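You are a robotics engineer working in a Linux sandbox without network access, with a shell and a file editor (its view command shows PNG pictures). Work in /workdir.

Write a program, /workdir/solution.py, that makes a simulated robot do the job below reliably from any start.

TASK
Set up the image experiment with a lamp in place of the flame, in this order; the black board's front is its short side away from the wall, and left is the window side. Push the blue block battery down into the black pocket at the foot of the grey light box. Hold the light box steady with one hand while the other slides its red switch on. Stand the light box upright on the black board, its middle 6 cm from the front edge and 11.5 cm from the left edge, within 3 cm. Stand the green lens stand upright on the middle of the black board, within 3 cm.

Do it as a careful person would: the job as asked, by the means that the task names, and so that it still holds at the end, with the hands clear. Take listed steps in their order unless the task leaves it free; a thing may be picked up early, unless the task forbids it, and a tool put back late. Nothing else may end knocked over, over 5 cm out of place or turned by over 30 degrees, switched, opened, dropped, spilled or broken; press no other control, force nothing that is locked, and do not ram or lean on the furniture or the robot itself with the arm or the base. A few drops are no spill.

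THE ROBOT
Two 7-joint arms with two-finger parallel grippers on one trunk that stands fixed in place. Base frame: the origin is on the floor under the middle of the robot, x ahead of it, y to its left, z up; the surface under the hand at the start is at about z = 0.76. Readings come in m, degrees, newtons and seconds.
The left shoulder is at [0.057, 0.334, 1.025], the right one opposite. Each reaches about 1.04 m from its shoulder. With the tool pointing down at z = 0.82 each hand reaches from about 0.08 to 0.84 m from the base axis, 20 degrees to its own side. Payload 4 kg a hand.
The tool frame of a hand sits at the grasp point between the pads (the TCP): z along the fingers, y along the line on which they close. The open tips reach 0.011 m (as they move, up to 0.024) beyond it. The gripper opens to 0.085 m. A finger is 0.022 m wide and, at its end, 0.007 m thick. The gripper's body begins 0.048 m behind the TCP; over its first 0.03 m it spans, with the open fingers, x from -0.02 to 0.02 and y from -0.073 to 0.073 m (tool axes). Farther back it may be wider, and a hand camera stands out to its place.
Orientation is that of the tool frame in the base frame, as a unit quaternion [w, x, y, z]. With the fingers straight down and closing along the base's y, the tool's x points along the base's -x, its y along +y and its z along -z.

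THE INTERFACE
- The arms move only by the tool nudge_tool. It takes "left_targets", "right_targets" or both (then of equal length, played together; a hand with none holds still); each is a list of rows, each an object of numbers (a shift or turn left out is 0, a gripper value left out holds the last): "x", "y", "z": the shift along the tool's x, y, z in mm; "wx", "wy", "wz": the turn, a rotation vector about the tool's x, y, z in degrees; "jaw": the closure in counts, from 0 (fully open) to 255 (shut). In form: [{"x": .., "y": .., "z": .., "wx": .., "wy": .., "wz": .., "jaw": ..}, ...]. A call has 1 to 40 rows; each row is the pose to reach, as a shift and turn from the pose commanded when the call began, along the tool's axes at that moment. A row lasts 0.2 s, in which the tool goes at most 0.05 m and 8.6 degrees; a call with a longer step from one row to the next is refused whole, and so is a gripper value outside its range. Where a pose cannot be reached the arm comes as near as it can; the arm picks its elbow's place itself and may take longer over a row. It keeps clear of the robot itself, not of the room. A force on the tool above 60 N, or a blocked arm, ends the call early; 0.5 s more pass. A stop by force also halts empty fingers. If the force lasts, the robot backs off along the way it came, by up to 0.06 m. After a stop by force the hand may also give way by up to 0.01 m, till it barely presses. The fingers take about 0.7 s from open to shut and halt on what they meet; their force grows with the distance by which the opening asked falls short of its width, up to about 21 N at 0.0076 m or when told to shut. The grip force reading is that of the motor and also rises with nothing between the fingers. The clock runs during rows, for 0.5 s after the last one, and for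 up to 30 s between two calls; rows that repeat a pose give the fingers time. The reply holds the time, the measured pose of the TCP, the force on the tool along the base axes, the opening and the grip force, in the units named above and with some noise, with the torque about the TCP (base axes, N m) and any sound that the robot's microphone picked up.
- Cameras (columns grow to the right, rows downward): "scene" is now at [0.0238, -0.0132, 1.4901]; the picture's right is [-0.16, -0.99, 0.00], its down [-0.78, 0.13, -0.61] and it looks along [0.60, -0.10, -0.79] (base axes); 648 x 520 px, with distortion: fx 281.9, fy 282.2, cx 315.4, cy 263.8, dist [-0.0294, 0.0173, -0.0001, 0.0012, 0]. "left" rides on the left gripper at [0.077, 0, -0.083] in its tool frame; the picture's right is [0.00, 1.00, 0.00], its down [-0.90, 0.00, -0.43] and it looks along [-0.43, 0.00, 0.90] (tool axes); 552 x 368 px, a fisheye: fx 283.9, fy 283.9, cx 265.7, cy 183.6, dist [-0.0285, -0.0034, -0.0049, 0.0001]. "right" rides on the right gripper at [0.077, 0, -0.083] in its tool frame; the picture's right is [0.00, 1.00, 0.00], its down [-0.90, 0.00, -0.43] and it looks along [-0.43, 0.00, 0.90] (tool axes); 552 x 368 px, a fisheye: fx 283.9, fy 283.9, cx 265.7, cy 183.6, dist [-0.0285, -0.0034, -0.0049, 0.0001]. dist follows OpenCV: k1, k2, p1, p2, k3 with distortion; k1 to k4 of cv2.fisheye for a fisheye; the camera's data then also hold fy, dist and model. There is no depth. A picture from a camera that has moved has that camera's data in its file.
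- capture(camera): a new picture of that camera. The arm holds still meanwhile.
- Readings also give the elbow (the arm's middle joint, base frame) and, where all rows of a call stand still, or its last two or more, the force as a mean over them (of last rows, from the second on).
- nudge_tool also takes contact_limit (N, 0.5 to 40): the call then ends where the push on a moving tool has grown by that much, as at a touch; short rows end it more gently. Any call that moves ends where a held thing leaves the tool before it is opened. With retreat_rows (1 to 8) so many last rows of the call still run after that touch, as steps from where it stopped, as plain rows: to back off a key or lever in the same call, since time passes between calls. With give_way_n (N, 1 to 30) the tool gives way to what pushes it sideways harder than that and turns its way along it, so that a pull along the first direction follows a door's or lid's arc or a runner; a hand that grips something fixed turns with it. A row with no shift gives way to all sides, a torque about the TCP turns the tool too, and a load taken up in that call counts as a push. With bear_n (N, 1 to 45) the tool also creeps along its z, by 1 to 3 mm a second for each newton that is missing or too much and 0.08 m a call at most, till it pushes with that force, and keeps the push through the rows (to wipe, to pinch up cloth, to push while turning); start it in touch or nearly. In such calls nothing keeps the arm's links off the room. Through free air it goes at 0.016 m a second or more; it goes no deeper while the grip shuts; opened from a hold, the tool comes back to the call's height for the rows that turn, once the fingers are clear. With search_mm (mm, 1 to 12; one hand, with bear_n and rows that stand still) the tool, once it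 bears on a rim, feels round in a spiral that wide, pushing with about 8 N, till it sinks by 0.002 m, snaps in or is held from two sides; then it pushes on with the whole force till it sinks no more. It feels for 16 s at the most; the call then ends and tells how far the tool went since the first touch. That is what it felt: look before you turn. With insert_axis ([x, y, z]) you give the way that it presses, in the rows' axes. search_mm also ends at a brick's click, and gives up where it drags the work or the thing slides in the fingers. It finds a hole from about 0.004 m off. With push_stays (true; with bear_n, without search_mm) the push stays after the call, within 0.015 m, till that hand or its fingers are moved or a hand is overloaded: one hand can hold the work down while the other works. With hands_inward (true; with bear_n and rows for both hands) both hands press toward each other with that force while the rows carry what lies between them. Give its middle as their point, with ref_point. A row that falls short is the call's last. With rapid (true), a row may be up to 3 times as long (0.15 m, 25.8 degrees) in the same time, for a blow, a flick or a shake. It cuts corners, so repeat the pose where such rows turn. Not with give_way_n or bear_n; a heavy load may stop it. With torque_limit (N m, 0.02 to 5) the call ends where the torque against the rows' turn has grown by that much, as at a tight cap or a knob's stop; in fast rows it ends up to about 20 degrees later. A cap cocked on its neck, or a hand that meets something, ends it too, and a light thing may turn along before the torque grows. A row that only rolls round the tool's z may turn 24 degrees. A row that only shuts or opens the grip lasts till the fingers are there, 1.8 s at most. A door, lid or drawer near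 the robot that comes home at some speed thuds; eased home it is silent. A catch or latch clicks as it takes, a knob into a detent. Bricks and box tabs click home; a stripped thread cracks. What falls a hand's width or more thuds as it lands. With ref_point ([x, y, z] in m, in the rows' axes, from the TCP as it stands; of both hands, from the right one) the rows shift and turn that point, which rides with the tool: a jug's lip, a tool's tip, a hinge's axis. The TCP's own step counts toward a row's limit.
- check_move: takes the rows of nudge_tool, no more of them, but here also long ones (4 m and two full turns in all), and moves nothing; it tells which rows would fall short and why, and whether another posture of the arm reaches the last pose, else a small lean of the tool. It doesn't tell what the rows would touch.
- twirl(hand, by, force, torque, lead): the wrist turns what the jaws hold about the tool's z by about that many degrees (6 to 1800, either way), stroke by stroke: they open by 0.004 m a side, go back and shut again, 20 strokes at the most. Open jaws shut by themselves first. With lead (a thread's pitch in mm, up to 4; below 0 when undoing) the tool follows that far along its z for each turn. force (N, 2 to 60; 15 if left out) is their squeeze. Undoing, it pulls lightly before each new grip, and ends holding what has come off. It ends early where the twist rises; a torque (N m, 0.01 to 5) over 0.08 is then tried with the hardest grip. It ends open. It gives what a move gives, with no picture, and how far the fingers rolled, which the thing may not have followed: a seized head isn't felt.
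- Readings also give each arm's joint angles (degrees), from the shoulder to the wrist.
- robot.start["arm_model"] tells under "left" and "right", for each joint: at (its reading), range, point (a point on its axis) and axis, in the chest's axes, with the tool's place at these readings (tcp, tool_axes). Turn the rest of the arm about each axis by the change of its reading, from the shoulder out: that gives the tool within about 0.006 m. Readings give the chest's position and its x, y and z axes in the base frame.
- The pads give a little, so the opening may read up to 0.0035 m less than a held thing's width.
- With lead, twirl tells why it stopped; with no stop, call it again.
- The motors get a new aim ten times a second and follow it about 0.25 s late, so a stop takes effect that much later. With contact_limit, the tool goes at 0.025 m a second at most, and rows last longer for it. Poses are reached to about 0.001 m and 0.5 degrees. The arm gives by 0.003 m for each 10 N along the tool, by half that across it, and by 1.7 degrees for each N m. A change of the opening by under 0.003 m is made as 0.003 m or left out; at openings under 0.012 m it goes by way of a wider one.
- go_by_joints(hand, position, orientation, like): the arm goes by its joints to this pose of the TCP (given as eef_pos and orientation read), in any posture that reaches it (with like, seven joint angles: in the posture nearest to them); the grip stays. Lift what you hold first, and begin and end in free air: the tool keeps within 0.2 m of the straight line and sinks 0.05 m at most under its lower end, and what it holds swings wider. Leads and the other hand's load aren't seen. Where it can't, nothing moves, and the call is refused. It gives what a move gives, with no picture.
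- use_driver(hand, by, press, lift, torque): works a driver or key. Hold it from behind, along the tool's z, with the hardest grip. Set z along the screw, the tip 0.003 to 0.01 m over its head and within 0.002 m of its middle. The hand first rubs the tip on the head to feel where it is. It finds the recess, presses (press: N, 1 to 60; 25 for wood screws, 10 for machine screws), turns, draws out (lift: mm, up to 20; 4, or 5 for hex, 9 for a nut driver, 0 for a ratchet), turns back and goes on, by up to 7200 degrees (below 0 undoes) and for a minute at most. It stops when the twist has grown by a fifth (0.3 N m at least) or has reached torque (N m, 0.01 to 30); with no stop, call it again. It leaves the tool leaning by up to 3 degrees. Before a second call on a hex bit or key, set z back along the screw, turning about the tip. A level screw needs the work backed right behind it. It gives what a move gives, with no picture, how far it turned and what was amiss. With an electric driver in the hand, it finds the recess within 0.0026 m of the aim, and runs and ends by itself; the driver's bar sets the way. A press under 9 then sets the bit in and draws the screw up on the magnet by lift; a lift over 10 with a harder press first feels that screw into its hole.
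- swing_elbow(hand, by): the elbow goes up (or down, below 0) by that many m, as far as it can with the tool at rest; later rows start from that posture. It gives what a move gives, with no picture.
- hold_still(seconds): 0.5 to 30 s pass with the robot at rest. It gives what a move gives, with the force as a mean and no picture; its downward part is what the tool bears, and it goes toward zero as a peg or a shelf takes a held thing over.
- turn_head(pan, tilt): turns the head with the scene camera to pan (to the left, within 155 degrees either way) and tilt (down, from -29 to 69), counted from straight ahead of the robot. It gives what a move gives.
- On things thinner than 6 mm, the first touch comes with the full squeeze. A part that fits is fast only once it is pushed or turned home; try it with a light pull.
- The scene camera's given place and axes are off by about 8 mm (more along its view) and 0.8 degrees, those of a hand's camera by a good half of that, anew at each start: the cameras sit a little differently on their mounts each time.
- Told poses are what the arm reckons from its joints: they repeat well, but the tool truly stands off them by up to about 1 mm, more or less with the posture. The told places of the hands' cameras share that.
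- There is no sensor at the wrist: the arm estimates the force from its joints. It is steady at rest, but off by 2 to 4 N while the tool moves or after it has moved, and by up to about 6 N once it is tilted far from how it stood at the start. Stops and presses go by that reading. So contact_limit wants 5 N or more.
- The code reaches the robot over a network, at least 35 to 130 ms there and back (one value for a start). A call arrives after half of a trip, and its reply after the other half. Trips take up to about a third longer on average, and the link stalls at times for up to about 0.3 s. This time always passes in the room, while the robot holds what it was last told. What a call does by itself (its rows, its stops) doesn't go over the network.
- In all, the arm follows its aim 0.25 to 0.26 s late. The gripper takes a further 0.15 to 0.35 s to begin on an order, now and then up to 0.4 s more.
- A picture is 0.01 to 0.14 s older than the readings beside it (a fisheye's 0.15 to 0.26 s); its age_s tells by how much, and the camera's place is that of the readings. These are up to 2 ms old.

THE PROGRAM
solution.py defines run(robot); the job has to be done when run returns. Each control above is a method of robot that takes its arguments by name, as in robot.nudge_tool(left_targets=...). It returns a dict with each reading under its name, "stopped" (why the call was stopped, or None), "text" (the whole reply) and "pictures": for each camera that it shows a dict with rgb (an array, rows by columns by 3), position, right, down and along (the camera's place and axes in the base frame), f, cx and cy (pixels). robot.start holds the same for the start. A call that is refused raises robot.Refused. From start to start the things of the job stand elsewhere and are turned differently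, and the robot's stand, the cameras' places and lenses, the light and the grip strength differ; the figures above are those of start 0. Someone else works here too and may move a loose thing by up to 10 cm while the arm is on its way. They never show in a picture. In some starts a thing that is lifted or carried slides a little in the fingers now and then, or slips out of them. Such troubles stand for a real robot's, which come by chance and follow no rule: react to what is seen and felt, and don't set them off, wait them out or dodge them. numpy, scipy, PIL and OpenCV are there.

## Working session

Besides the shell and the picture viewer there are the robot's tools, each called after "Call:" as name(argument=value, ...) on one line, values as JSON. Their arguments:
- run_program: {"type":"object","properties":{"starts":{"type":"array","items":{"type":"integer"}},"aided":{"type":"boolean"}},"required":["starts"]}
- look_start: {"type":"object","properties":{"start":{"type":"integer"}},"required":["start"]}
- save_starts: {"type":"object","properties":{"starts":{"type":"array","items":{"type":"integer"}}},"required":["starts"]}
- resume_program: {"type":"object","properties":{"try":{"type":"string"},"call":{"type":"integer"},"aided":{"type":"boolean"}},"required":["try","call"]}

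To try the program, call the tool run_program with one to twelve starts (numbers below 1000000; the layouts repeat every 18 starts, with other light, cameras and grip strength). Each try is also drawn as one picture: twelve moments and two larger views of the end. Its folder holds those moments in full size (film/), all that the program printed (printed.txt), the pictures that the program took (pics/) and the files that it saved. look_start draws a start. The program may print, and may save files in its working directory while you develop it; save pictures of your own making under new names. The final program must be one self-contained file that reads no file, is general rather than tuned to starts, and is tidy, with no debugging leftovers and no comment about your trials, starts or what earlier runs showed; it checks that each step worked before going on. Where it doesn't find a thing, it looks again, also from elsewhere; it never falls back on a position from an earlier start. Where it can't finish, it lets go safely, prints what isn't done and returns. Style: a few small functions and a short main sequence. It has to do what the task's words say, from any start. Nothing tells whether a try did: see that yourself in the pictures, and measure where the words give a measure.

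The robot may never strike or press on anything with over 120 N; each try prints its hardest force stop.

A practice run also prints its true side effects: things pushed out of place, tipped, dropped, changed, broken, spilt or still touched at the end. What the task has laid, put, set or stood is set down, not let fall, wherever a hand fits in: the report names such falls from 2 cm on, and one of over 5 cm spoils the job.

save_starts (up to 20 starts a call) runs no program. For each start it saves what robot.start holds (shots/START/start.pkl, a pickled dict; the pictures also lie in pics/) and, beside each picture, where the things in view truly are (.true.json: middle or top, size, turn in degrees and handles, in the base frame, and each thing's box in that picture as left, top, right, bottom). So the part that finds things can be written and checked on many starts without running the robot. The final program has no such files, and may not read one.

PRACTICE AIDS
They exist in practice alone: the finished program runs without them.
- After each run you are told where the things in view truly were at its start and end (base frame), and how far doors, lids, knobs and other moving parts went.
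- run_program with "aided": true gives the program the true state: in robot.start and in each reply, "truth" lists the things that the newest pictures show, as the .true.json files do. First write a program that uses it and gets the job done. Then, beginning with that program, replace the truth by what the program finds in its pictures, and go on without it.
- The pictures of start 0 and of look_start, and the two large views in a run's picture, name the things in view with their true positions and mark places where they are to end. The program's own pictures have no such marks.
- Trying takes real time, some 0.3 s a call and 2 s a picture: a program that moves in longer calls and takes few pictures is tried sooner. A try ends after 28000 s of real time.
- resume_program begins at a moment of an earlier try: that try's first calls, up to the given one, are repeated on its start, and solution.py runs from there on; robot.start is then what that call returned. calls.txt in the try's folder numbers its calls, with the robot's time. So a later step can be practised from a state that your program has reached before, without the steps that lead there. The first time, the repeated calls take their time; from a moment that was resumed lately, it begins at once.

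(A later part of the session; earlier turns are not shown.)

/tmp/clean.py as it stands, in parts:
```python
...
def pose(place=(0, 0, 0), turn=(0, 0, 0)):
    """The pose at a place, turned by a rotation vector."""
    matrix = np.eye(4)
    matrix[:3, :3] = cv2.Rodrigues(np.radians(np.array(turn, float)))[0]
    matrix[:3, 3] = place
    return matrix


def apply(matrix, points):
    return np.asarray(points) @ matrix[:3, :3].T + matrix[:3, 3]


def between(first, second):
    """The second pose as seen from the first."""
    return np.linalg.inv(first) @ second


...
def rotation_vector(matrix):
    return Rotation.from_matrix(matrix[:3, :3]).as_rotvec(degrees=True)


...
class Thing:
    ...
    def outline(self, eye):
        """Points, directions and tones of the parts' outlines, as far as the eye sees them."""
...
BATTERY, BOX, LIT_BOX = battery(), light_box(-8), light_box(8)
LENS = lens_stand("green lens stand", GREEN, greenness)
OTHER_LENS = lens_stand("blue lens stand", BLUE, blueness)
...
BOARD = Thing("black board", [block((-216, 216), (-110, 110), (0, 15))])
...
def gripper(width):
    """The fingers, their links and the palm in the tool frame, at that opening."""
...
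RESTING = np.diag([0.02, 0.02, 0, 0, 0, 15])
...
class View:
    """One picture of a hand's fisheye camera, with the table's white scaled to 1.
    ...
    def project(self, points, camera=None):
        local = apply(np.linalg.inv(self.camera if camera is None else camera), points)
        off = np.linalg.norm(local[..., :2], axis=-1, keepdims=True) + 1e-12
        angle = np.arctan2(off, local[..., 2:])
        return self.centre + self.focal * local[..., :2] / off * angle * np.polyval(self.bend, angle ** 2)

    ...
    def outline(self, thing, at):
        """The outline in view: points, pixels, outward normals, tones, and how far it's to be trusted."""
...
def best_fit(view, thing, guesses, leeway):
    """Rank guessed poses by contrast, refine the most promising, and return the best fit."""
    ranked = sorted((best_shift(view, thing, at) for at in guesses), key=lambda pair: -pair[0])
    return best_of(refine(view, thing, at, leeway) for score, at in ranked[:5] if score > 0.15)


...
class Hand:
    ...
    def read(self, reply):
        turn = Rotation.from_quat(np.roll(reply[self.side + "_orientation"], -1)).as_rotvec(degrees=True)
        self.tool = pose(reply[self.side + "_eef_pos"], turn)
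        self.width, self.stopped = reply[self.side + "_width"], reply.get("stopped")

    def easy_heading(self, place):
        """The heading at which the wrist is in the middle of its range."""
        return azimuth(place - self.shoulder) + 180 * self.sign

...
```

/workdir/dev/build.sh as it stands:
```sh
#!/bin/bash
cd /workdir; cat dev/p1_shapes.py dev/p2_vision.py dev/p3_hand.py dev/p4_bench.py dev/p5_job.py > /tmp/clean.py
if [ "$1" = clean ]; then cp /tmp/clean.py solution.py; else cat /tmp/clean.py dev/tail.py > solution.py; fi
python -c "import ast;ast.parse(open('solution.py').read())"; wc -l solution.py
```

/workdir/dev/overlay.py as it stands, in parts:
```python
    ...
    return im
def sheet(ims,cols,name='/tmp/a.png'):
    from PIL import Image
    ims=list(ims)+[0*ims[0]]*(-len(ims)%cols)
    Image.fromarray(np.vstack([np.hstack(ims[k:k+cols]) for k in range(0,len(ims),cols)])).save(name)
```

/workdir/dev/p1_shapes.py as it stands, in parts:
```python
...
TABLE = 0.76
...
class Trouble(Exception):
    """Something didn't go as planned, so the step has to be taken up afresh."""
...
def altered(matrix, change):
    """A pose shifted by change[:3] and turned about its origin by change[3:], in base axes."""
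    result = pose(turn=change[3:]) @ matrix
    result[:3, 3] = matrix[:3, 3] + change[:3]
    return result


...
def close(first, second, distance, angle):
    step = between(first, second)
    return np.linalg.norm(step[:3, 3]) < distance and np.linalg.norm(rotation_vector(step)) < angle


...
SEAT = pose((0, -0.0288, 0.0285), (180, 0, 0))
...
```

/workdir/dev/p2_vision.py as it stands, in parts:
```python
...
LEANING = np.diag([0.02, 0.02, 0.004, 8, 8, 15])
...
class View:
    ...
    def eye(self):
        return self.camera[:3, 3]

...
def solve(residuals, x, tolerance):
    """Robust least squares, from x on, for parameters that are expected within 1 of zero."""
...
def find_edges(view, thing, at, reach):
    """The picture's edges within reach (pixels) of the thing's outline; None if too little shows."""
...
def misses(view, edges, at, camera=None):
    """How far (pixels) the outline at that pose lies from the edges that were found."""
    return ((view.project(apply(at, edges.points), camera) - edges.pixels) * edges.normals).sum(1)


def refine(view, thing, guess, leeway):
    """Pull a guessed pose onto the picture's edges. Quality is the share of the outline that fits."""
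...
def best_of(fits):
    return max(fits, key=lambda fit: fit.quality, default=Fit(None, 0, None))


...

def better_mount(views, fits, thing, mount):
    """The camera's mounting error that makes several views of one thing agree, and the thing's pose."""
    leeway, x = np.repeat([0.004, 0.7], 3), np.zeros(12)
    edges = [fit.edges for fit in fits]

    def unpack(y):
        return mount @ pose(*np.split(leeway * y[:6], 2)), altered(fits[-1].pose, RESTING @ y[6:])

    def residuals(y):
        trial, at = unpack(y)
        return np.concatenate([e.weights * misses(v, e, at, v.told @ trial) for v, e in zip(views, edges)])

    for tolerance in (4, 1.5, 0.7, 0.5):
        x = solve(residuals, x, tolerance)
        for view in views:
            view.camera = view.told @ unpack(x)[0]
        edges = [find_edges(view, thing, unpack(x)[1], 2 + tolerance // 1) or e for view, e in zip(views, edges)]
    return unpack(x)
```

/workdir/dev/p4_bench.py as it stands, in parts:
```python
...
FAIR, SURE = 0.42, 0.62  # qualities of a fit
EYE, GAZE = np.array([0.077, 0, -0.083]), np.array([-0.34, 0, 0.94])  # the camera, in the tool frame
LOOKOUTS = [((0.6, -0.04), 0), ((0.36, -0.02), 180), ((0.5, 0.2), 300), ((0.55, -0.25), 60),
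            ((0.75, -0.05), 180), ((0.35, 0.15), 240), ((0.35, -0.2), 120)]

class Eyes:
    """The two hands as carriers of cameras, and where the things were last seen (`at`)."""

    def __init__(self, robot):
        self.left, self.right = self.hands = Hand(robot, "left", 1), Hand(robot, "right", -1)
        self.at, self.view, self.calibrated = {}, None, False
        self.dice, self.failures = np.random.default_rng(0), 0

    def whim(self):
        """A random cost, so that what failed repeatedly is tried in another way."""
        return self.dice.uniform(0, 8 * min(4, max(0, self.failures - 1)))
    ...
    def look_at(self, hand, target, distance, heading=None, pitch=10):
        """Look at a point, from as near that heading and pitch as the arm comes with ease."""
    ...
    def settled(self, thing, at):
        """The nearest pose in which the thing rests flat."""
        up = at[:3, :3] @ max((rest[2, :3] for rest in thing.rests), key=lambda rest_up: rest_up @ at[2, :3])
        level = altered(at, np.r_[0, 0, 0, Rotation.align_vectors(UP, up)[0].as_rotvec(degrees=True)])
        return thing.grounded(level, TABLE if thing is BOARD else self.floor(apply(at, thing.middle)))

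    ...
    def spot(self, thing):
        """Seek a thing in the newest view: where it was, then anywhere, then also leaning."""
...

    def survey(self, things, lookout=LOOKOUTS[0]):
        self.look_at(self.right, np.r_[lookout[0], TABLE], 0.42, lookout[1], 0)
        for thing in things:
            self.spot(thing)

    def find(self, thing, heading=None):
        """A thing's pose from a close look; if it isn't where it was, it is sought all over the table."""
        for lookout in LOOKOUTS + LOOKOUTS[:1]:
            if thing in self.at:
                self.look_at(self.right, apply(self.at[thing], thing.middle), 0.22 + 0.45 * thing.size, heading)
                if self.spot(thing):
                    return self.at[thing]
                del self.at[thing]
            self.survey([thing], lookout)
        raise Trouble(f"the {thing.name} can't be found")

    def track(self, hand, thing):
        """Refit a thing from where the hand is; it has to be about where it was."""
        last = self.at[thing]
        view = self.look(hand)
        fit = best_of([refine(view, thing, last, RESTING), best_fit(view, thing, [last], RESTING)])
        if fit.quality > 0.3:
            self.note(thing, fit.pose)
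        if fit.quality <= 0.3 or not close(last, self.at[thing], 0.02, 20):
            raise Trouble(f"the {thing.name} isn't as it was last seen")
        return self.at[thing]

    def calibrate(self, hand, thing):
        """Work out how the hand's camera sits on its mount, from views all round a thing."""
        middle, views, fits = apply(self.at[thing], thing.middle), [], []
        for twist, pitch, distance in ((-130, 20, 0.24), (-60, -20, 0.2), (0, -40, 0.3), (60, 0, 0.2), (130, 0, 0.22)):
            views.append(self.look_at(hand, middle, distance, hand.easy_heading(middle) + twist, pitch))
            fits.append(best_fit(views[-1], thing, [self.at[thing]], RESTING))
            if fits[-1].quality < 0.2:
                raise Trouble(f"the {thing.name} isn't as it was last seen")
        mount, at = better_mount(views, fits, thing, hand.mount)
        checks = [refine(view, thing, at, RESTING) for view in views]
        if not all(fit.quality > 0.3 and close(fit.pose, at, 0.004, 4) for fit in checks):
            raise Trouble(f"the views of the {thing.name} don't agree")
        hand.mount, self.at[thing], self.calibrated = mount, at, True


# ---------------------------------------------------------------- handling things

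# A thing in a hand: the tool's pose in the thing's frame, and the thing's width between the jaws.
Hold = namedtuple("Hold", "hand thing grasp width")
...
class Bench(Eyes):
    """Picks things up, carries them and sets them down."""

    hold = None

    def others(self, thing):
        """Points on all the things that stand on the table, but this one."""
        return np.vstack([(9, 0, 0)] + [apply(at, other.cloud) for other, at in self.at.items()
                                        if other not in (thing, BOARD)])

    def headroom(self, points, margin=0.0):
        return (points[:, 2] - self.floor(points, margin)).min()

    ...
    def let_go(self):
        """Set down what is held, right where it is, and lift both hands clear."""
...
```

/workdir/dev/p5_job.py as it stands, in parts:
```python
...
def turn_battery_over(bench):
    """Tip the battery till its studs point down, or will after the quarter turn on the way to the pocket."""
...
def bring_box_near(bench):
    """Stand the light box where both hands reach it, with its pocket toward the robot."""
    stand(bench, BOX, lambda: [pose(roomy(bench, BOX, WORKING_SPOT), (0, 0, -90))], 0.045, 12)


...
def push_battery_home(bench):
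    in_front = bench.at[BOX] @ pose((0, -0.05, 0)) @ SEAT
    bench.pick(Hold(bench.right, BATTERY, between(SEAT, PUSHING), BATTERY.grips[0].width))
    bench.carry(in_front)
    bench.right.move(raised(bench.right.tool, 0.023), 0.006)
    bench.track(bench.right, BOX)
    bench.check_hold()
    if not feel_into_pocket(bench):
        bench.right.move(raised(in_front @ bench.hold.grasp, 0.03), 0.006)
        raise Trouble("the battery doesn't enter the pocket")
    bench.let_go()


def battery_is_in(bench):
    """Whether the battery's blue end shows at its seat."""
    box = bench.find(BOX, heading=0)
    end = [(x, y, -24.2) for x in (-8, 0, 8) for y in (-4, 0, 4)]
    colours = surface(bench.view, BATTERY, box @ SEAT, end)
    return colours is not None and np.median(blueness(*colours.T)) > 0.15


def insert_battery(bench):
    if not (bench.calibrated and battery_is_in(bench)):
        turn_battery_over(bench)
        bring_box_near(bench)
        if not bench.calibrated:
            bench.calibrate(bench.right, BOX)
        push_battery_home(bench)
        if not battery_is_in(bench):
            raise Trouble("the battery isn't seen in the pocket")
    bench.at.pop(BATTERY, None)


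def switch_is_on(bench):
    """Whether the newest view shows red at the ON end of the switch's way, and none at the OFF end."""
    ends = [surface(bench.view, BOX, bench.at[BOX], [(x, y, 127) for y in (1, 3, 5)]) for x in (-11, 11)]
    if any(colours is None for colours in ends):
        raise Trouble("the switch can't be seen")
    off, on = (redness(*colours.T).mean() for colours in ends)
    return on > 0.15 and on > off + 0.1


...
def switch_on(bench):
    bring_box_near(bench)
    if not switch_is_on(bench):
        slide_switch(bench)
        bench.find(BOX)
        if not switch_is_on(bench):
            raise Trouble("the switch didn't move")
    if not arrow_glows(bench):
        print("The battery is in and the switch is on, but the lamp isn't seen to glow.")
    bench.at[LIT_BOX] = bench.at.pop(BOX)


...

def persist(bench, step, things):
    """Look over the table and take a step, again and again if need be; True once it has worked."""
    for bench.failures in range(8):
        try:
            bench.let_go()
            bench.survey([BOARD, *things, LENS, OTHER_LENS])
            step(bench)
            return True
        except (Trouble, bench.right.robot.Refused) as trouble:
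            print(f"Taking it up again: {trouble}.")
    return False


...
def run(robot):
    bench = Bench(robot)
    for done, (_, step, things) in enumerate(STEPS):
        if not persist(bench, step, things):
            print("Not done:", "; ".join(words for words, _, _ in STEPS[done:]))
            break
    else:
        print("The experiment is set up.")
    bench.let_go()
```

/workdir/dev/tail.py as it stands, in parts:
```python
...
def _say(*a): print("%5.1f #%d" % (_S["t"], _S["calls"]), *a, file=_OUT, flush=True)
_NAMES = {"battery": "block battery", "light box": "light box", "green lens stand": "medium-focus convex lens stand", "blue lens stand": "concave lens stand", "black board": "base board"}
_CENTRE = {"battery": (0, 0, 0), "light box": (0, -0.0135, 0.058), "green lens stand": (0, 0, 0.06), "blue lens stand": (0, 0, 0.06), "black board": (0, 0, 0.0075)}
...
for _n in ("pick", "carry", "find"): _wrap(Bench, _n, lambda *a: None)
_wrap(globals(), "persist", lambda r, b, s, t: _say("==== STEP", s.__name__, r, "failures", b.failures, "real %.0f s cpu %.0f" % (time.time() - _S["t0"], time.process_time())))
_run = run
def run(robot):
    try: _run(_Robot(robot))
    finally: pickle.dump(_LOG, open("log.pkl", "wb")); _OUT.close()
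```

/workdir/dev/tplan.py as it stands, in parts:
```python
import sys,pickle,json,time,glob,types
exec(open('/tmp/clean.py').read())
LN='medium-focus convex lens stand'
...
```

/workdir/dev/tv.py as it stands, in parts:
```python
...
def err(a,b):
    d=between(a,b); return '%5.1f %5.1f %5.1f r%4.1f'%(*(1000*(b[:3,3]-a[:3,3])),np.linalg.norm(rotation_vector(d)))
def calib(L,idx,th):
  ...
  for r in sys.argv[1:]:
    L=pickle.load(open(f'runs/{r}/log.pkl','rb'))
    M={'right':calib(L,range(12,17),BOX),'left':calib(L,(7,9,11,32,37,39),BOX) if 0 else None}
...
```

```bash
cd /workdir; grep -v '       \. ' runs/011_start0/trace.txt | grep -v -e 'spot.*\(black\|green\|blue\)' | cut -c1-170 | head -150
```

```text
 12.3 #4 spot pic 1 q0.86 light box at [473 184 809] yaw -120 tilt 1 ERR [ 4  1 -9] y-0 t1
 12.3 #4 spot pic 1 q0.54 battery at [ 700 -221  773] yaw -37 tilt 90 ERR [ 295 -210  -11] y26 t90
 30.8 #8 spot pic 2 q0.00 battery NONE
 34.2 #11 spot pic 3 q0.00 battery NONE
 44.5 #14 spot pic 4 q0.63 battery at [400 -10 784] yaw 116 tilt 0 ERR [-5  1  0] y-1 t0
 55.1 #18 spot pic 5 q0.89 battery at [395 -10 772] yaw 117 tilt 0 ERR [-10   1 -12] y-0 t0
 55.1 #18 PLAN battery right w26 [ 395  -10  786 -153    0] [360 -30 798   0   0]
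 66.3 #23 track pic 6 q0.85 battery at [398 -13 772] yaw 117 tilt 0 ERR [ -7  -2 -12] y0 t0
 72.0 #27    plus -0.24
 72.0 #27 TROUBLE in track the battery isn't as it was last seen q0.48
 83.3 #31 spot pic 8 q0.87 light box at [473 184 809] yaw -120 tilt 1 ERR [ 4  1 -9] y0 t1
 83.3 #31 spot pic 8 q0.29 battery NONE
 96.2 #35 spot pic 9 q0.78 battery at [412 -13 774] yaw 117 tilt 1 ERR [  7  -2 -10] y0 t1
 96.2 #35 PLAN battery right w26 [ 412  -13  786 -153    0] [360 -30 796   0  -1]
114.3 #40 track pic 10 q0.34 battery at [405 -10 774] yaw 120 tilt 1 ERR [  0   1 -10] y3 t1
119.9 #44    plus -0.23
119.9 #44 TROUBLE in track the battery isn't as it was last seen q0.46
131.0 #48 spot pic 12 q0.87 light box at [473 184 808] yaw -120 tilt 1 ERR [  4   1 -10] y0 t1
131.0 #48 spot pic 12 q0.29 battery NONE
144.5 #52 spot pic 13 q0.67 battery at [405 -18 771] yaw 116 tilt 179 ERR [  0  -7 -13] y-1 t179
144.5 #52 PLAN battery right w26 [ 407  -17  787 -154    5] [358 -30 800   0   4]
157.3 #57 TROUBLE in track the battery isn't as it was last seen q0.20
167.1 #61 spot pic 15 q0.79 light box at [475 187 812] yaw -120 tilt 1 ERR [ 6  4 -6] y0 t1
167.1 #61 spot pic 15 q0.64 battery at [409 -11 784] yaw 116 tilt 0 ERR [4 0 0] y-1 t0
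186.5 #65 spot pic 16 q0.88 battery at [399  -3 769] yaw -62 tilt 180 ERR [ -6   8 -15] y1 t180
186.5 #65 PLAN battery right w26 [ 397   -4  787 -152   -5] [ 358  -30  802 -180   -5]
201.4 #70 track pic 17 q0.33 battery at [395  -5 769] yaw -63 tilt 180 ERR [-10   6 -15] y0 t180
207.0 #74 TROUBLE in track the battery isn't as it was last seen q0.28
217.3 #78 spot pic 19 q0.78 light box at [475 187 812] yaw -120 tilt 1 ERR [ 6  4 -6] y0 t1
217.3 #78 spot pic 19 q0.65 battery at [409 -11 784] yaw 116 tilt 0 ERR [4 0 0] y-1 t0
241.0 #82 spot pic 20 q0.66 battery at [402  -1 769] yaw -64 tilt 179 ERR [ -3  10 -15] y-1 t179
241.0 #82 PLAN battery right w26 [ 400   -2  787 -154   -5] [ 358  -30  802 -180   -4]
253.0 #87 TROUBLE in track the battery isn't as it was last seen q0.12
263.1 #91 spot pic 22 q0.80 light box at [474 183 811] yaw -120 tilt 1 ERR [ 5  0 -7] y0 t1
263.1 #91 spot pic 22 q0.69 battery at [408 -11 784] yaw 120 tilt 180 ERR [3 0 0] y3 t180
282.1 #95 spot pic 23 q0.61 battery at [406 -13 784] yaw -62 tilt 0 ERR [ 1 -2  0] y1 t0
282.1 #95 PLAN battery right w26 [ 406  -13  790 -152    5] [ 360  -30  790 -180    5]
296.9 #100 track pic 24 q0.56 battery at [403 -11 784] yaw -62 tilt 0 ERR [-2  0  0] y1 t0
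302.6 #104    plus 0.19
302.6 #104 track pic 25 q0.50 battery at [405  -8 784] yaw -64 tilt 0 ERR [0 3 0] y-1 t0
307.6 #109 hold [-2 -1  9] pic 26 q0.91 battery at [402  -9 794] yaw -64 tilt 2 ERR [-2  1 -2] y0 t2
307.6 #109 route 3
310.7 #112 hold [-6  0 13] pic 27 q0.95 battery at [356 -36 791] yaw -90 tilt 3 ERR [-6  1 -7] y0 t1
322.9 #120 spot pic 28 q0.78 battery at [359 -24 772] yaw -90 tilt 1 ERR [ -8   6 -12] y-0 t1
322.9 #120 PLAN battery right w26 [379 -24 792   0 -55] [338 -24 789   0  34]
344.1 #125 track pic 29 q0.58 battery at [364 -30 772] yaw -90 tilt 1 ERR [ -3   0 -12] y0 t1
349.7 #129 track pic 30 q0.57 battery at [362 -30 772] yaw -90 tilt 1 ERR [ -5   0 -12] y0 t1
353.9 #133 hold [-4  0 29] pic 31 q0.83 battery at [362 -30 796] yaw -90 tilt 1 ERR [ -5   0 -12] y0 t1
353.9 #133 route 5
358.2 #136 hold [-2  1 27] pic 32 q0.90 battery at [351 -15 789] yaw -89 tilt 72 ERR [ 7  1 -7] y1 t0
361.4 #139 hold [-2  1 27] pic 33 q0.90 battery at [359 -29 780] yaw -88 tilt 90 ERR [ 9  1 -5] y1 t1
372.9 #147    plus 0.10
372.9 #147 spot pic 34 q0.64 battery at [350 -25 769] yaw -92 tilt 90 ERR [1 0 0] y-1 t0
377.6 #151 spot pic 35 q0.85 light box at [476 184 814] yaw -120 tilt 1 ERR [ 7  1 -4] y0 t1
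377.6 #151 PLAN light box right w30 [ 487  178  850 -120  -20] [420 130 854 -90 -20]
391.7 #156 track pic 36 q0.54 light box at [468 182 814] yaw -119 tilt 1 ERR [-1 -1 -4] y1 t1
397.4 #160 track pic 37 q0.52 light box at [467 183 814] yaw -118 tilt 1 ERR [-2  0 -4] y2 t1
401.6 #164 hold [-32   0  88] pic 38 q0.59 light box at [468 182 831] yaw -118 tilt 0 ERR [-1 -1 -4] y1 t0
401.6 #164 route 4
405.6 #167 hold [-32   0  88] pic 39 q0.57 light box at [410 134 830] yaw -90 tilt 0 ERR [ 0 -1 -4] y1 t-1
416.2 #174 spot pic 40 q0.85 light box at [410 128 812] yaw -90 tilt 1 ERR [ 3 -3 -6] y1 t1
461.5 #194 TROUBLE in calibrate the views of the light box don't agree q0.82
464.7 #197 spot pic 46 q0.74 light box at [409 127 818] yaw -91 tilt 0 ERR [ 2 -4  0] y0 t0
464.7 #197 spot pic 46 q0.71 battery at [365 -25 784] yaw 2 tilt 180 ERR [16  0 15] y-87 t90
474.9 #201    plus 0.06
474.9 #201 spot pic 47 q0.79 battery at [346 -30 763] yaw -90 tilt 89 ERR [-3 -5 -6] y1 t-1
492.3 #204 spot pic 48 q0.90 light box at [411 132 810] yaw -91 tilt 1 ERR [ 4  1 -8] y0 t1
534.5 #223 calib [ 2.2  2.8 -3.5] [ 1.55 -0.8   0.55] pic 53 q0.69 light box at [407 131 810] yaw -91 tilt 1 ERR [ 0  0 -8] y0 t1
534.5 #223 REFUSED go_by_joints it found no way there; nothing moved
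542.5 #228    plus 0.11
542.5 #228 track pic 54 q0.59 battery at [343 -26 763] yaw -91 tilt 89 ERR [-6 -1 -6] y-0 t-1
547.3 #230 TROUBLE in pick the right hand didn't arrive (stopped in row 14 (right hand): the force on the tool changed by as much as was asked; the commanded pose now lie
555.0 #234 spot pic 55 q0.73 light box at [405 129 818] yaw -92 tilt 0 ERR [-2 -2  0] y-1 t0
555.0 #234 spot pic 55 q0.65 battery at [ 711 -221  773] yaw 156 tilt 90 ERR [ 362 -196    4] y67 t0
567.0 #238 spot pic 56 q0.75 light box at [407 130 811] yaw -92 tilt 2 ERR [ 0 -1 -7] y-1 t2
567.0 #238 CHECK battery_is_in False
586.9 #242 spot pic 57 q0.47 battery NONE
607.5 #245 spot pic 58 q0.71 battery at [359 -10 773] yaw 90 tilt 90 ERR [10 15  4] y1 t0
618.0 #249    plus 0.07
618.0 #249 spot pic 59 q0.65 battery at [349 -21 769] yaw -91 tilt 90 ERR [0 4 0] y0 t0
624.8 #252 spot pic 60 q0.53 light box NONE
637.5 #255 spot pic 61 q0.75 light box at [405 132 818] yaw -92 tilt 0 ERR [-2  1  0] y-1 t0
644.4 #258 spot pic 62 q0.80 light box at [404 130 812] yaw -91 tilt 1 ERR [-3 -1 -6] y-0 t1
655.9 #263    plus 0.10
655.9 #263 track pic 63 q0.59 battery at [346 -24 769] yaw -91 tilt 90 ERR [-3  1  0] y0 t0
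661.5 #267    plus 0.22
661.5 #267 track pic 64 q0.69 battery at [348 -23 769] yaw -90 tilt 90 ERR [-1  2  0] y1 t0
666.4 #272 hold [ 2  1 35] pic 65 q0.81 battery at [345 -22 778] yaw -90 tilt 88 ERR [-3  1 -3] y0 t-2
666.4 #272 route 11
670.5 #275 hold [ 2  1 35] pic 66 q0.83 battery at [346  34 794] yaw -91 tilt 142 ERR [ 1  2 -4] y0 t-3
673.6 #278 hold [ 2  1 35] pic 67 q0.82 battery at [342  90 796] yaw -91 tilt 160 ERR [ 2  2 -3] y1 t-3
676.6 #281 hold [ 6  2 29] pic 68 q0.66 battery at [332 132 800] yaw -94 tilt 176 ERR [-4  2  1] y-2 t-3
680.4 #285 TROUBLE in track the light box isn't as it was last seen q0.00
680.4 #285 ==== STEP insert_battery False failures 7 real 473 s cpu 180
```

```bash
cd /workdir; cat > dev/rl.py <<'E'
import sys,pickle,json,time,glob,types,os
from PIL import Image
exec(open('/tmp/clean.py').read())
LN='medium-focus convex lens stand'
NAMES={'block battery':BATTERY,'light box':BOX,LN:LENS,'concave lens stand':OTHER_LENS,'base board':BOARD}
def true_pose(t,est=None):
    n=t['name']; c=np.array(t['centre']); R=pose(turn=(0,0,t['yaw']))
    if n=='block battery':
        k=t['tilt']; k=k if k>3 else 0
        opts=[pose(c)@R@pose(turn=(s*k,0,0))@pose(turn=(0,0,z)) for s in (1,-1) for z in (0,180)]
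        return opts[0] if est is None else min(opts,key=lambda o:np.linalg.norm(o[:3,:3]-est[:3,:3]))
    if n=='light box': return pose(c)@R@pose((0,0.0135,-0.058))
    if n=='base board': return pose(c-[0,0,0.0075],(0,0,t['yaw']%180-90))
    return pose(c)@R@pose((0,0,-0.06))
def load(run):
    d=glob.glob(f'runs/{run}*')[0]; L=pickle.load(open(d+'/log.pkl','rb'))
    files=[f for f in sorted(glob.glob(d+'/pics/*.png'),key=lambda f:int(os.path.basename(f).split('_')[0])) if not os.path.basename(f).startswith('000')]
    for l,f in zip(L,files): l['file']=f
    return {l['n']:l for l in L}
def pic(l):
    p=json.load(open(l['file'][:-3]+'json')); p['rgb']=np.array(Image.open(l['file']).convert('RGB')); return p
def believed(l): return {globals()[k]:a for k,a in l['at'].items()}
def truth(l):
    T={t['name']:t for t in l['truth'] or []}; at={}; B=believed(l)
    for n,th in NAMES.items():
        if n in T:
            if th is BOX and LIT_BOX in B: th=LIT_BOX
            at[th]=true_pose(T[n],B.get(th))
    return at
def view_of(l,at=None,mount=None):
    at=believed(l) if at is None else at
    return View(pic(l),l['mount'] if mount is None else mount,[(None,t,gripper(w)) for t,w in l['tools']]+[(th,a,th.parts) for th,a in at.items() if th is not BOARD])
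def err(a,b):
    d=between(a,b); return '%5.1f %5.1f %5.1f r%4.1f'%(*(1000*(b[:3,3]-a[:3,3])),np.linalg.norm(rotation_vector(d)))
def overlay(v,th,at,fit=None,half=60,z=3):
    c=v.project(apply(at,th.cloud.mean(0))); x0,y0=(c-half).round().astype(int)
    M=np.array([[z,0,-z*x0+(z-1)/2],[0,z,-z*y0+(z-1)/2]],float)
    im=cv2.warpAffine(np.uint8(np.clip(v.image*200,0,255)),M,(int(2*half*z),int(2*half*z)),flags=cv2.INTER_CUBIC)
    P=lambda p:tuple((M[:,:2]@p+M[:,2]).round().astype(int).tolist())
    if fit is None or fit.edges is None:
        for p in v.outline(th,at)[1]: cv2.circle(im,P(p),1,(255,255,0),-1)
    else:
        for p in v.project(apply(fit.pose,fit.edges.points)): cv2.circle(im,P(p),1,(0,255,255),-1)
        for p,w in zip(fit.edges.pixels,fit.edges.weights): cv2.circle(im,P(p),1,(255,0,0) if w>0.5 else (255,0,255),-1)
        cv2.putText(im,'%.2f'%fit.quality,(5,20),0,0.7,(255,0,0),2)
    return im
def sheet(ims,cols,name='/tmp/a.png'):
    ims=list(ims)+[0*ims[0]]*(-len(ims)%cols)
    Image.fromarray(np.vstack([np.hstack(ims[k:k+cols]) for k in range(0,len(ims),cols)])).save(name)
E
cat > /tmp/t.py <<'E'
exec(open('dev/rl.py').read())
L=load('011'); ims=[]
for n,th,half in ((5,BATTERY,30),(6,BATTERY,45),(25,BATTERY,90),(35,BOX,60),(42,BOX,90),(69,BOX,180)):
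    at=truth(L[n]); v=view_of(L[n],at); f=best_fit(v,th,[at[th]],RESTING); ims.append(overlay(v,th,at[th],f,half,450/2/half))
sheet(ims,3)
E
python /tmp/t.py
```

```text
(no output)
```

View /tmp/a.png

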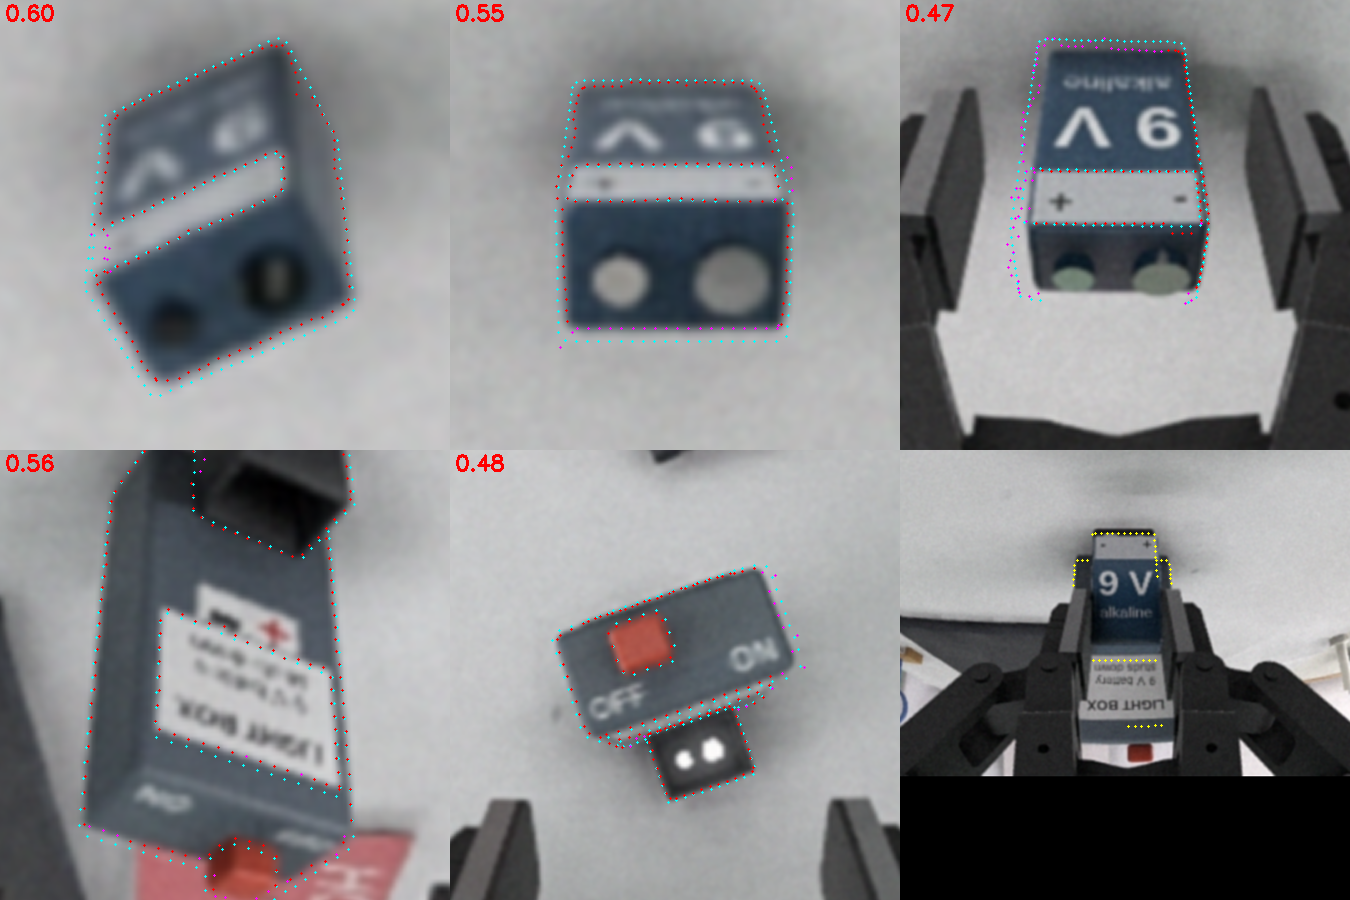

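```bash
cd /workdir; python - <<'E'
p=open('dev/p2_vision.py').read()
a=p.index("def better_mount(")
p=p[:a]+'''def best_mount(views, edges, thing, guess):
    """The camera's mounting error that makes several views of a resting thing agree, and the thing's pose."""
    leeway, x = np.array([0.005, 0.005, 0.008, 0.5, 0.5, 0.5]), np.zeros(12)

    def unpack(y):
        return pose(*np.split(leeway * y[:6], 2)), altered(guess, RESTING @ y[6:])

    def residuals(y):
        mount, at = unpack(y)
        return np.concatenate([e.weights * misses(v, e, at, v.told @ mount) for v, e in zip(views, edges)])

    for tolerance in (6, 3, 1.5, 0.7, 0.5):
        x = solve(residuals, x, tolerance)
        for view in views:
            view.camera = view.told @ unpack(x)[0]
        edges = [find_edges(view, thing, unpack(x)[1], 2 + tolerance // 2) or e for view, e in zip(views, edges)]
    return unpack(x)
'''
open('dev/p2_vision.py','w').write(p)
p=open('dev/p4_bench.py').read()
a=p.index("    def calibrate("); b=p.index("\n\n# ---------------------------------------------------------------- handling")
p=p[:a]+'''    def calibrate(self, hand, thing):
        """Work out how the hand's camera sits on its mount, from views all round a thing."""
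        guess, views, fits = self.settled(thing, self.at[thing]), [], []
        middle = apply(guess, thing.cloud.mean(0))
        for twist, pitch, distance in ROUND_VIEWS[::-hand.sign]:
            views.append(self.look_at(hand, middle, distance, hand.easy_heading(middle) + twist, pitch))
            fits.append(best_of(best_fit(views[-1], thing, [altered(guess, np.r_[shift, 0, 0, 0, 0])], LEANING)
                                for shift in 0.008 * np.array([(0, 0), (1, 1), (1, -1), (-1, 1), (-1, -1)])))
            if fits[-1].quality < FAIR:
                raise Trouble(f"the {thing.name} isn't as it was last seen")
        mount, at = best_mount(views, [fit.edges for fit in fits], thing, guess)
        checks = [refine(view, thing, at, RESTING) for view in views]
        if not all(fit.quality > FAIR and close(fit.pose, at, 0.004, 4) for fit in checks):
            raise Trouble(f"the views of the {thing.name} don't agree")
        hand.mount, self.at[thing] = mount, at
'''+p[b:]
p=p.replace("self.at, self.view, self.calibrated = {}, None, False","self.at, self.view = {}, None")
a=p.index("LOOKOUTS = ["); b=p.index("\n\nclass Eyes")
p=p[:a]+'''# Points on the table that things are sought round, and the heading that each is looked at with.
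LOOKOUTS = [((0.36, 0), 200), ((0.5, 0.2), 300), ((0.55, -0.25), 60), ((0.75, -0.05), 180),
            ((0.35, 0.15), 240), ((0.35, -0.2), 120), ((0.55, 0), 340)]
# The wrist's twist, the pitch and the distance of the views that a camera is calibrated with.
ROUND_VIEWS = [(125, 20, 0.26), (60, -20, 0.22), (0, -40, 0.32), (-60, 0, 0.22), (-125, 10, 0.24)]
'''+p[b:]
a=p.index("    def survey("); b=p.index("    def track(")
p=p[:a]+'''    def find(self, thing, heading=None):
        """A thing's pose from a close look; if it isn't where it was, it is sought all over the table."""
        for place, outlook in LOOKOUTS + LOOKOUTS[:1]:
            if thing in self.at:
                self.look_at(self.right, apply(self.at[thing], thing.middle), 0.22 + 0.45 * thing.size, heading)
                if self.spot(thing):
                    return self.at[thing]
                del self.at[thing]
            self.look_at(self.right, np.r_[place, TABLE], 0.38, outlook, 0)
            self.spot(thing)
        raise Trouble(f"the {thing.name} can't be found")

    def survey(self, things):
        """Find these things again, with one look over the table if that will do."""
        self.look_at(self.right, np.array([0.55, -0.04, TABLE]), 0.45, 0, 0)
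        for thing in [thing for thing in things if not self.spot(thing)]:
            self.find(thing)

'''+p[b:]
open('dev/p4_bench.py','w').write(p)
p=open('dev/p5_job.py').read()
p=p.replace('''    in_front = bench.at[BOX] @ pose((0, -0.05, 0)) @ SEAT
''','''    beside = bench.at[BOX] @ pose((0.06, -0.055, 0)) @ SEAT
''').replace("in_front","beside")
a=p.index("def insert_battery("); b=p.index("def switch_is_on(")
p=p[:a]+'''def calibrate_cameras(bench):
    bench.find(LENS)
    bench.calibrate(bench.right, LENS)
    bench.find(BOX)
    bench.calibrate(bench.left, BOX)


def insert_battery(bench):
    if not (bench.failures and battery_is_in(bench)):
        turn_battery_over(bench)
        bring_box_near(bench)
        push_battery_home(bench)
        if not battery_is_in(bench):
            raise Trouble("the battery isn't seen in the pocket")
    bench.at.pop(BATTERY, None)


'''+p[b:]
a=p.index("def persist("); b=p.index("def run(")
p=p[:a]+'''def persist(bench, step):
    """Look over the table and take a step, again and again if need be; True once it has worked."""
    for bench.failures in range(8):
        try:
            bench.let_go()
            bench.survey([BOARD, LIT_BOX if LIT_BOX in bench.at else BOX, LENS, OTHER_LENS])
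            step(bench)
            return True
        except (Trouble, bench.right.robot.Refused) as trouble:
            print(f"Taking it up again: {trouble}.")
    return False


STEPS = [("find the things", calibrate_cameras),
         ("push the battery into the pocket", insert_battery),
         ("slide the switch on", switch_on),
         ("stand the light box on the board", place_box),
         ("stand the green lens stand on the board", place_lens),
         ("see that the light box still stands in its place", place_box)]


'''+p[b:]
p=p.replace('''    for done, (_, step, things) in enumerate(STEPS):
        if not persist(bench, step, things):
            print("Not done:", "; ".join(words for words, _, _ in STEPS[done:]))''','''    for done, (_, step) in enumerate(STEPS):
        if not persist(bench, step):
            print("Not done:", "; ".join(words for words, _ in STEPS[done:]))''')
# the current model of the box
p=p.replace("bench.survey([BOARD, LIT_BOX if LIT_BOX in bench.at else BOX, LENS, OTHER_LENS])","bench.survey([BOARD, bench.box, LENS, OTHER_LENS])")
p=p.replace("    bench.at[LIT_BOX] = bench.at.pop(BOX)\n","    bench.box, bench.at[LIT_BOX] = LIT_BOX, bench.at.pop(BOX)\n")
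open('dev/p5_job.py','w').write(p)
p=open('dev/p4_bench.py').read()
p=p.replace("    hold = None\n","    hold, box = None, BOX\n")
open('dev/p4_bench.py','w').write(p)
p=open('dev/tail.py').read()
p=p.replace("lambda r, b, s, t: _say(\"==== STEP\"","lambda r, b, s: _say(\"==== STEP\"")
open('dev/tail.py','w').write(p)
E
dev/build.sh; cat > /tmp/t.py <<'E'
exec(open('dev/rl.py').read())
L=load('011')
for ns in (range(41,46),range(49,54)):
    vs=[view_of(L[n],truth(L[n]),np.eye(4)) for n in ns]; T=truth(L[ns[0]])[BOX]
    fs=[best_fit(v,BOX,[T],LEANING) for v in vs]
    m,at=best_mount(vs,[f.edges for f in fs],BOX,altered(T,np.array([.004,.004,0,0,0,2])))
    print([round(f.quality,2) for f in fs],(m[:3,3]*1000).round(1),rotation_vector(m).round(2),err(T,at),[round(refine(v,BOX,at,RESTING).quality,2) for v in vs])
for n in (1,4,5,6,7,9,10,13,24,25,28,29,30,34,36,37,54,63,64):
    at=truth(L[n]); v=view_of(L[n],at,m)
    print(n,' | '.join('%s %.2f %s'%(th.name[:3],f.quality,err(a,f.pose)) for th,a in at.items() for f in [best_fit(v,th,[a],RESTING)] if f.quality>0))
E
python /tmp/t.py
```

```text
1137 solution.py
[np.float64(0.65), np.float64(0.81), np.float64(0.85), np.float64(0.75), np.float64(0.85)] [-0.3  0.6 -8.2] [ 0.43 -0.07  0.44]  -1.7   0.6   0.0 r 0.1 [np.float64(0.63), np.float64(0.79), np.float64(0.84), np.float64(0.72), np.float64(0.84)]
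[np.float64(0.67), np.float64(0.83), np.float64(0.84), np.float64(0.73), np.float64(0.73)] [-0.8  0.9 -8.4] [0.49 0.13 0.11]  -1.7   0.4   0.0 r 0.6 [np.float64(0.65), np.float64(0.78), np.float64(0.82), np.float64(0.72), np.float64(0.71)]
1 bat 0.51  -2.1   0.4   0.0 r 0.3 | lig 0.85  -3.1   2.4   0.0 r 0.0 | gre 0.82  -0.7   0.4   0.0 r 0.1 | blu 0.89   0.4   1.0   0.0 r 0.6 | bla 0.84  -1.1   3.4   0.0 r 0.4
4 bat 0.67  -0.7   0.7   0.0 r 1.2 | lig 0.72  -2.2   1.3   0.0 r 0.2 | gre 0.76   0.4  -0.4   0.0 r 0.2
5 bat 0.81  -1.3   0.8   0.0 r 0.5 | lig 0.81  -2.2   2.9   0.0 r 0.3 | gre 0.76   0.5  -0.9   0.0 r 0.6
6 bat 0.83  -1.4   0.8   0.0 r 0.6 | gre 0.61   1.0  -3.6   0.0 r 1.3
7 bat 0.86  -2.5   0.2   0.0 r 0.1
9 bat 0.74  -0.9   1.0   0.0 r 0.0 | lig 0.83  -1.7   3.7   0.0 r 0.2 | blu 0.78   2.7   0.7   0.0 r 0.4 | bla 0.76   0.7   4.1   0.0 r 0.2
10 bat 0.87  -1.3   0.6   0.0 r 0.4 | gre 0.66   0.5  -2.6   0.0 r 0.4
13 bat 0.50  -1.0   0.9   0.0 r 0.8 | gre 0.89   0.7  -0.1   0.0 r 0.2 | bla 0.92   1.1   4.4   0.0 r 0.3
24 bat 0.87  -1.4   0.7   0.0 r 0.6 | gre 0.67   0.8  -2.4   0.0 r 0.8
25 bat 0.88  -2.2   0.5   0.0 r 0.2
28 bat 0.72  -1.1   0.3   0.0 r 0.1 | lig 0.78  -1.8   2.2   0.0 r 0.7
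29 bat 0.53   0.6   0.4   0.0 r 0.3
30 bat 0.68   0.4   0.4   0.0 r 0.0
34 bat 0.76  -2.5   1.2   0.0 r 0.1 | lig 0.84  -2.3   3.5   0.0 r 0.0 | blu 0.85   2.2   1.1   0.0 r 0.2 | bla 0.89   0.5   4.8   0.0 r 0.5
36 lig 0.67  -1.8   0.3   0.0 r 0.2 | bla 0.77 -25.5  -0.9   0.0 r 0.1
37 lig 0.54  -2.2   0.3   0.0 r 0.6
54 bat 0.60  -0.5   1.1   0.0 r 0.3
63 bat 0.64  -0.5   1.1   0.0 r 0.7
64 bat 0.78  -0.3   0.8   0.0 r 0.1
```

Call:
run_program(starts=[0,1], aided=true)

```text
start 0: the program ran to its end; ended at 734 s after 415 calls; force stops 0; side effects: none; picture: runs/012_start0/film.png
truly, at the start (base frame, m): block battery middle [0.405, -0.011, 0.784], turned -63.0 degrees; light box battery well top [0.456, 0.191, 0.764], turned -120.0 degrees; light box middle [0.469, 0.183, 0.818], turned -120.0 degrees; light box switch middle [0.487, 0.182, 0.882], slid to 0.0 (shut 0.0, open 0.016); base board middle [0.742, -0.001, 0.768], turned 92.0 degrees; medium-focus convex lens stand middle [0.492, -0.167, 0.82], turned 137.0 degrees; concave lens stand middle [0.67, -0.2, 0.82], turned -90.0 degrees
truly, at the end (base frame, m): block battery middle [0.564, -0.012, 0.804], turned -88.0 degrees; light box battery well top [0.565, -0.012, 0.78], turned -87.0 degrees; light box middle [0.58, -0.011, 0.833], turned -87.0 degrees; light box switch middle [0.596, -0.018, 0.897], slid to 0.016 (shut 0.0, open 0.016); base board middle [0.742, -0.001, 0.768], turned 92.0 degrees; medium-focus convex lens stand middle [0.741, -0.001, 0.835], turned 92.0 degrees; concave lens stand middle [0.67, -0.2, 0.82], turned -90.0 degrees; lighter trigger middle [0.488, 0.616, 0.77], slid to -0.0 (shut 0.0, open 0.008); candle middle [0.63, 0.44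, 0.804], turned -70.0 degrees; gas lighter middle [0.493, 0.601, 0.77], turned -90.0 degrees; card sign middle [0.829, 0.191, 0.764], turned -90.0 degrees; lens slit middle [0.837, 0.288, 0.829], turned to 55.0 degrees (shut 55.0, open 0.0)
truly, parts that move: light box switch slides from 0 (shut) to 16 (open) mm: 0 at the start, 0 to 16 on the way, 16 at the end; lighter trigger slides from 0 (shut) to 8 (open) mm: -0 at the start, -0 to -0 on the way, -0 at the end; lens slit turns from 55 (shut) to 0 (open) degrees: 55 at the start, 55 to 55 on the way, 55 at the end
Taking it up again: the battery isn't as it was last seen.
Taking it up again: the right hand didn't arrive (stopped in row 5 (right hand): the held thing left the tool; the commanded pose is now the measured one).
The experiment is set up.

start 1: the program ran to its end; ended at 773 s after 442 calls; force stops 0; side effects: none; picture: runs/012_start1/film.png
truly, at the start (base frame, m): block battery middle [0.466, 0.035, 0.784], turned 146.0 degrees; light box battery well top [0.552, 0.207, 0.764], turned -100.0 degrees; light box middle [0.567, 0.204, 0.818], turned -100.0 degrees; light box switch middle [0.584, 0.209, 0.882], slid to 0.0 (shut 0.0, open 0.016); base board middle [0.813, -0.044, 0.768], turned -92.0 degrees; medium-focus convex lens stand middle [0.55, -0.25, 0.82], turned -90.0 degrees
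truly, at the end (base frame, m): block battery middle [0.634, -0.042, 0.804], turned -91.0 degrees; light box battery well top [0.635, -0.043, 0.78], turned -91.0 degrees; light box middle [0.65, -0.043, 0.833], turned -91.0 degrees; light box switch middle [0.666, -0.051, 0.897], slid to 0.016 (shut 0.0, open 0.016); base board middle [0.813, -0.044, 0.768], turned -92.0 degrees; medium-focus convex lens stand middle [0.814, -0.043, 0.835], turned -91.0 degrees; concave lens stand middle [0.72, -0.25, 0.82], turned -90.0 degrees; lighter trigger middle [0.538, 0.566, 0.77], slid to -0.0 (shut 0.0, open 0.008); card sign middle [0.879, 0.141, 0.764], turned -90.0 degrees; gas lighter middle [0.543, 0.551, 0.77], turned -90.0 degrees; convex lens middle [0.904, 0.246, 0.842], turned -80.0 degrees; candle middle [0.68, 0.39, 0.804], turned -70.0 degrees
truly, parts that move: light box switch slides from 0 (shut) to 16 (open) mm: 0 at the start, 0 to 16 on the way, 16 at the end; lighter trigger slides from 0 (shut) to 8 (open) mm: -0 at the start, -0 to -0 on the way, -0 at the end; lens slit turns from 55 (shut) to 0 (open) degrees: 55 at the start, 55 to 55 on the way, 55 at the end
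Taking it up again: the battery isn't as it was last seen.
Taking it up again: the right hand didn't arrive (stopped in row 6 (right hand): the held thing left the tool; the commanded pose is now the measured one).
Taking it up again: the battery isn't as it was last seen.
The experiment is set up.
```

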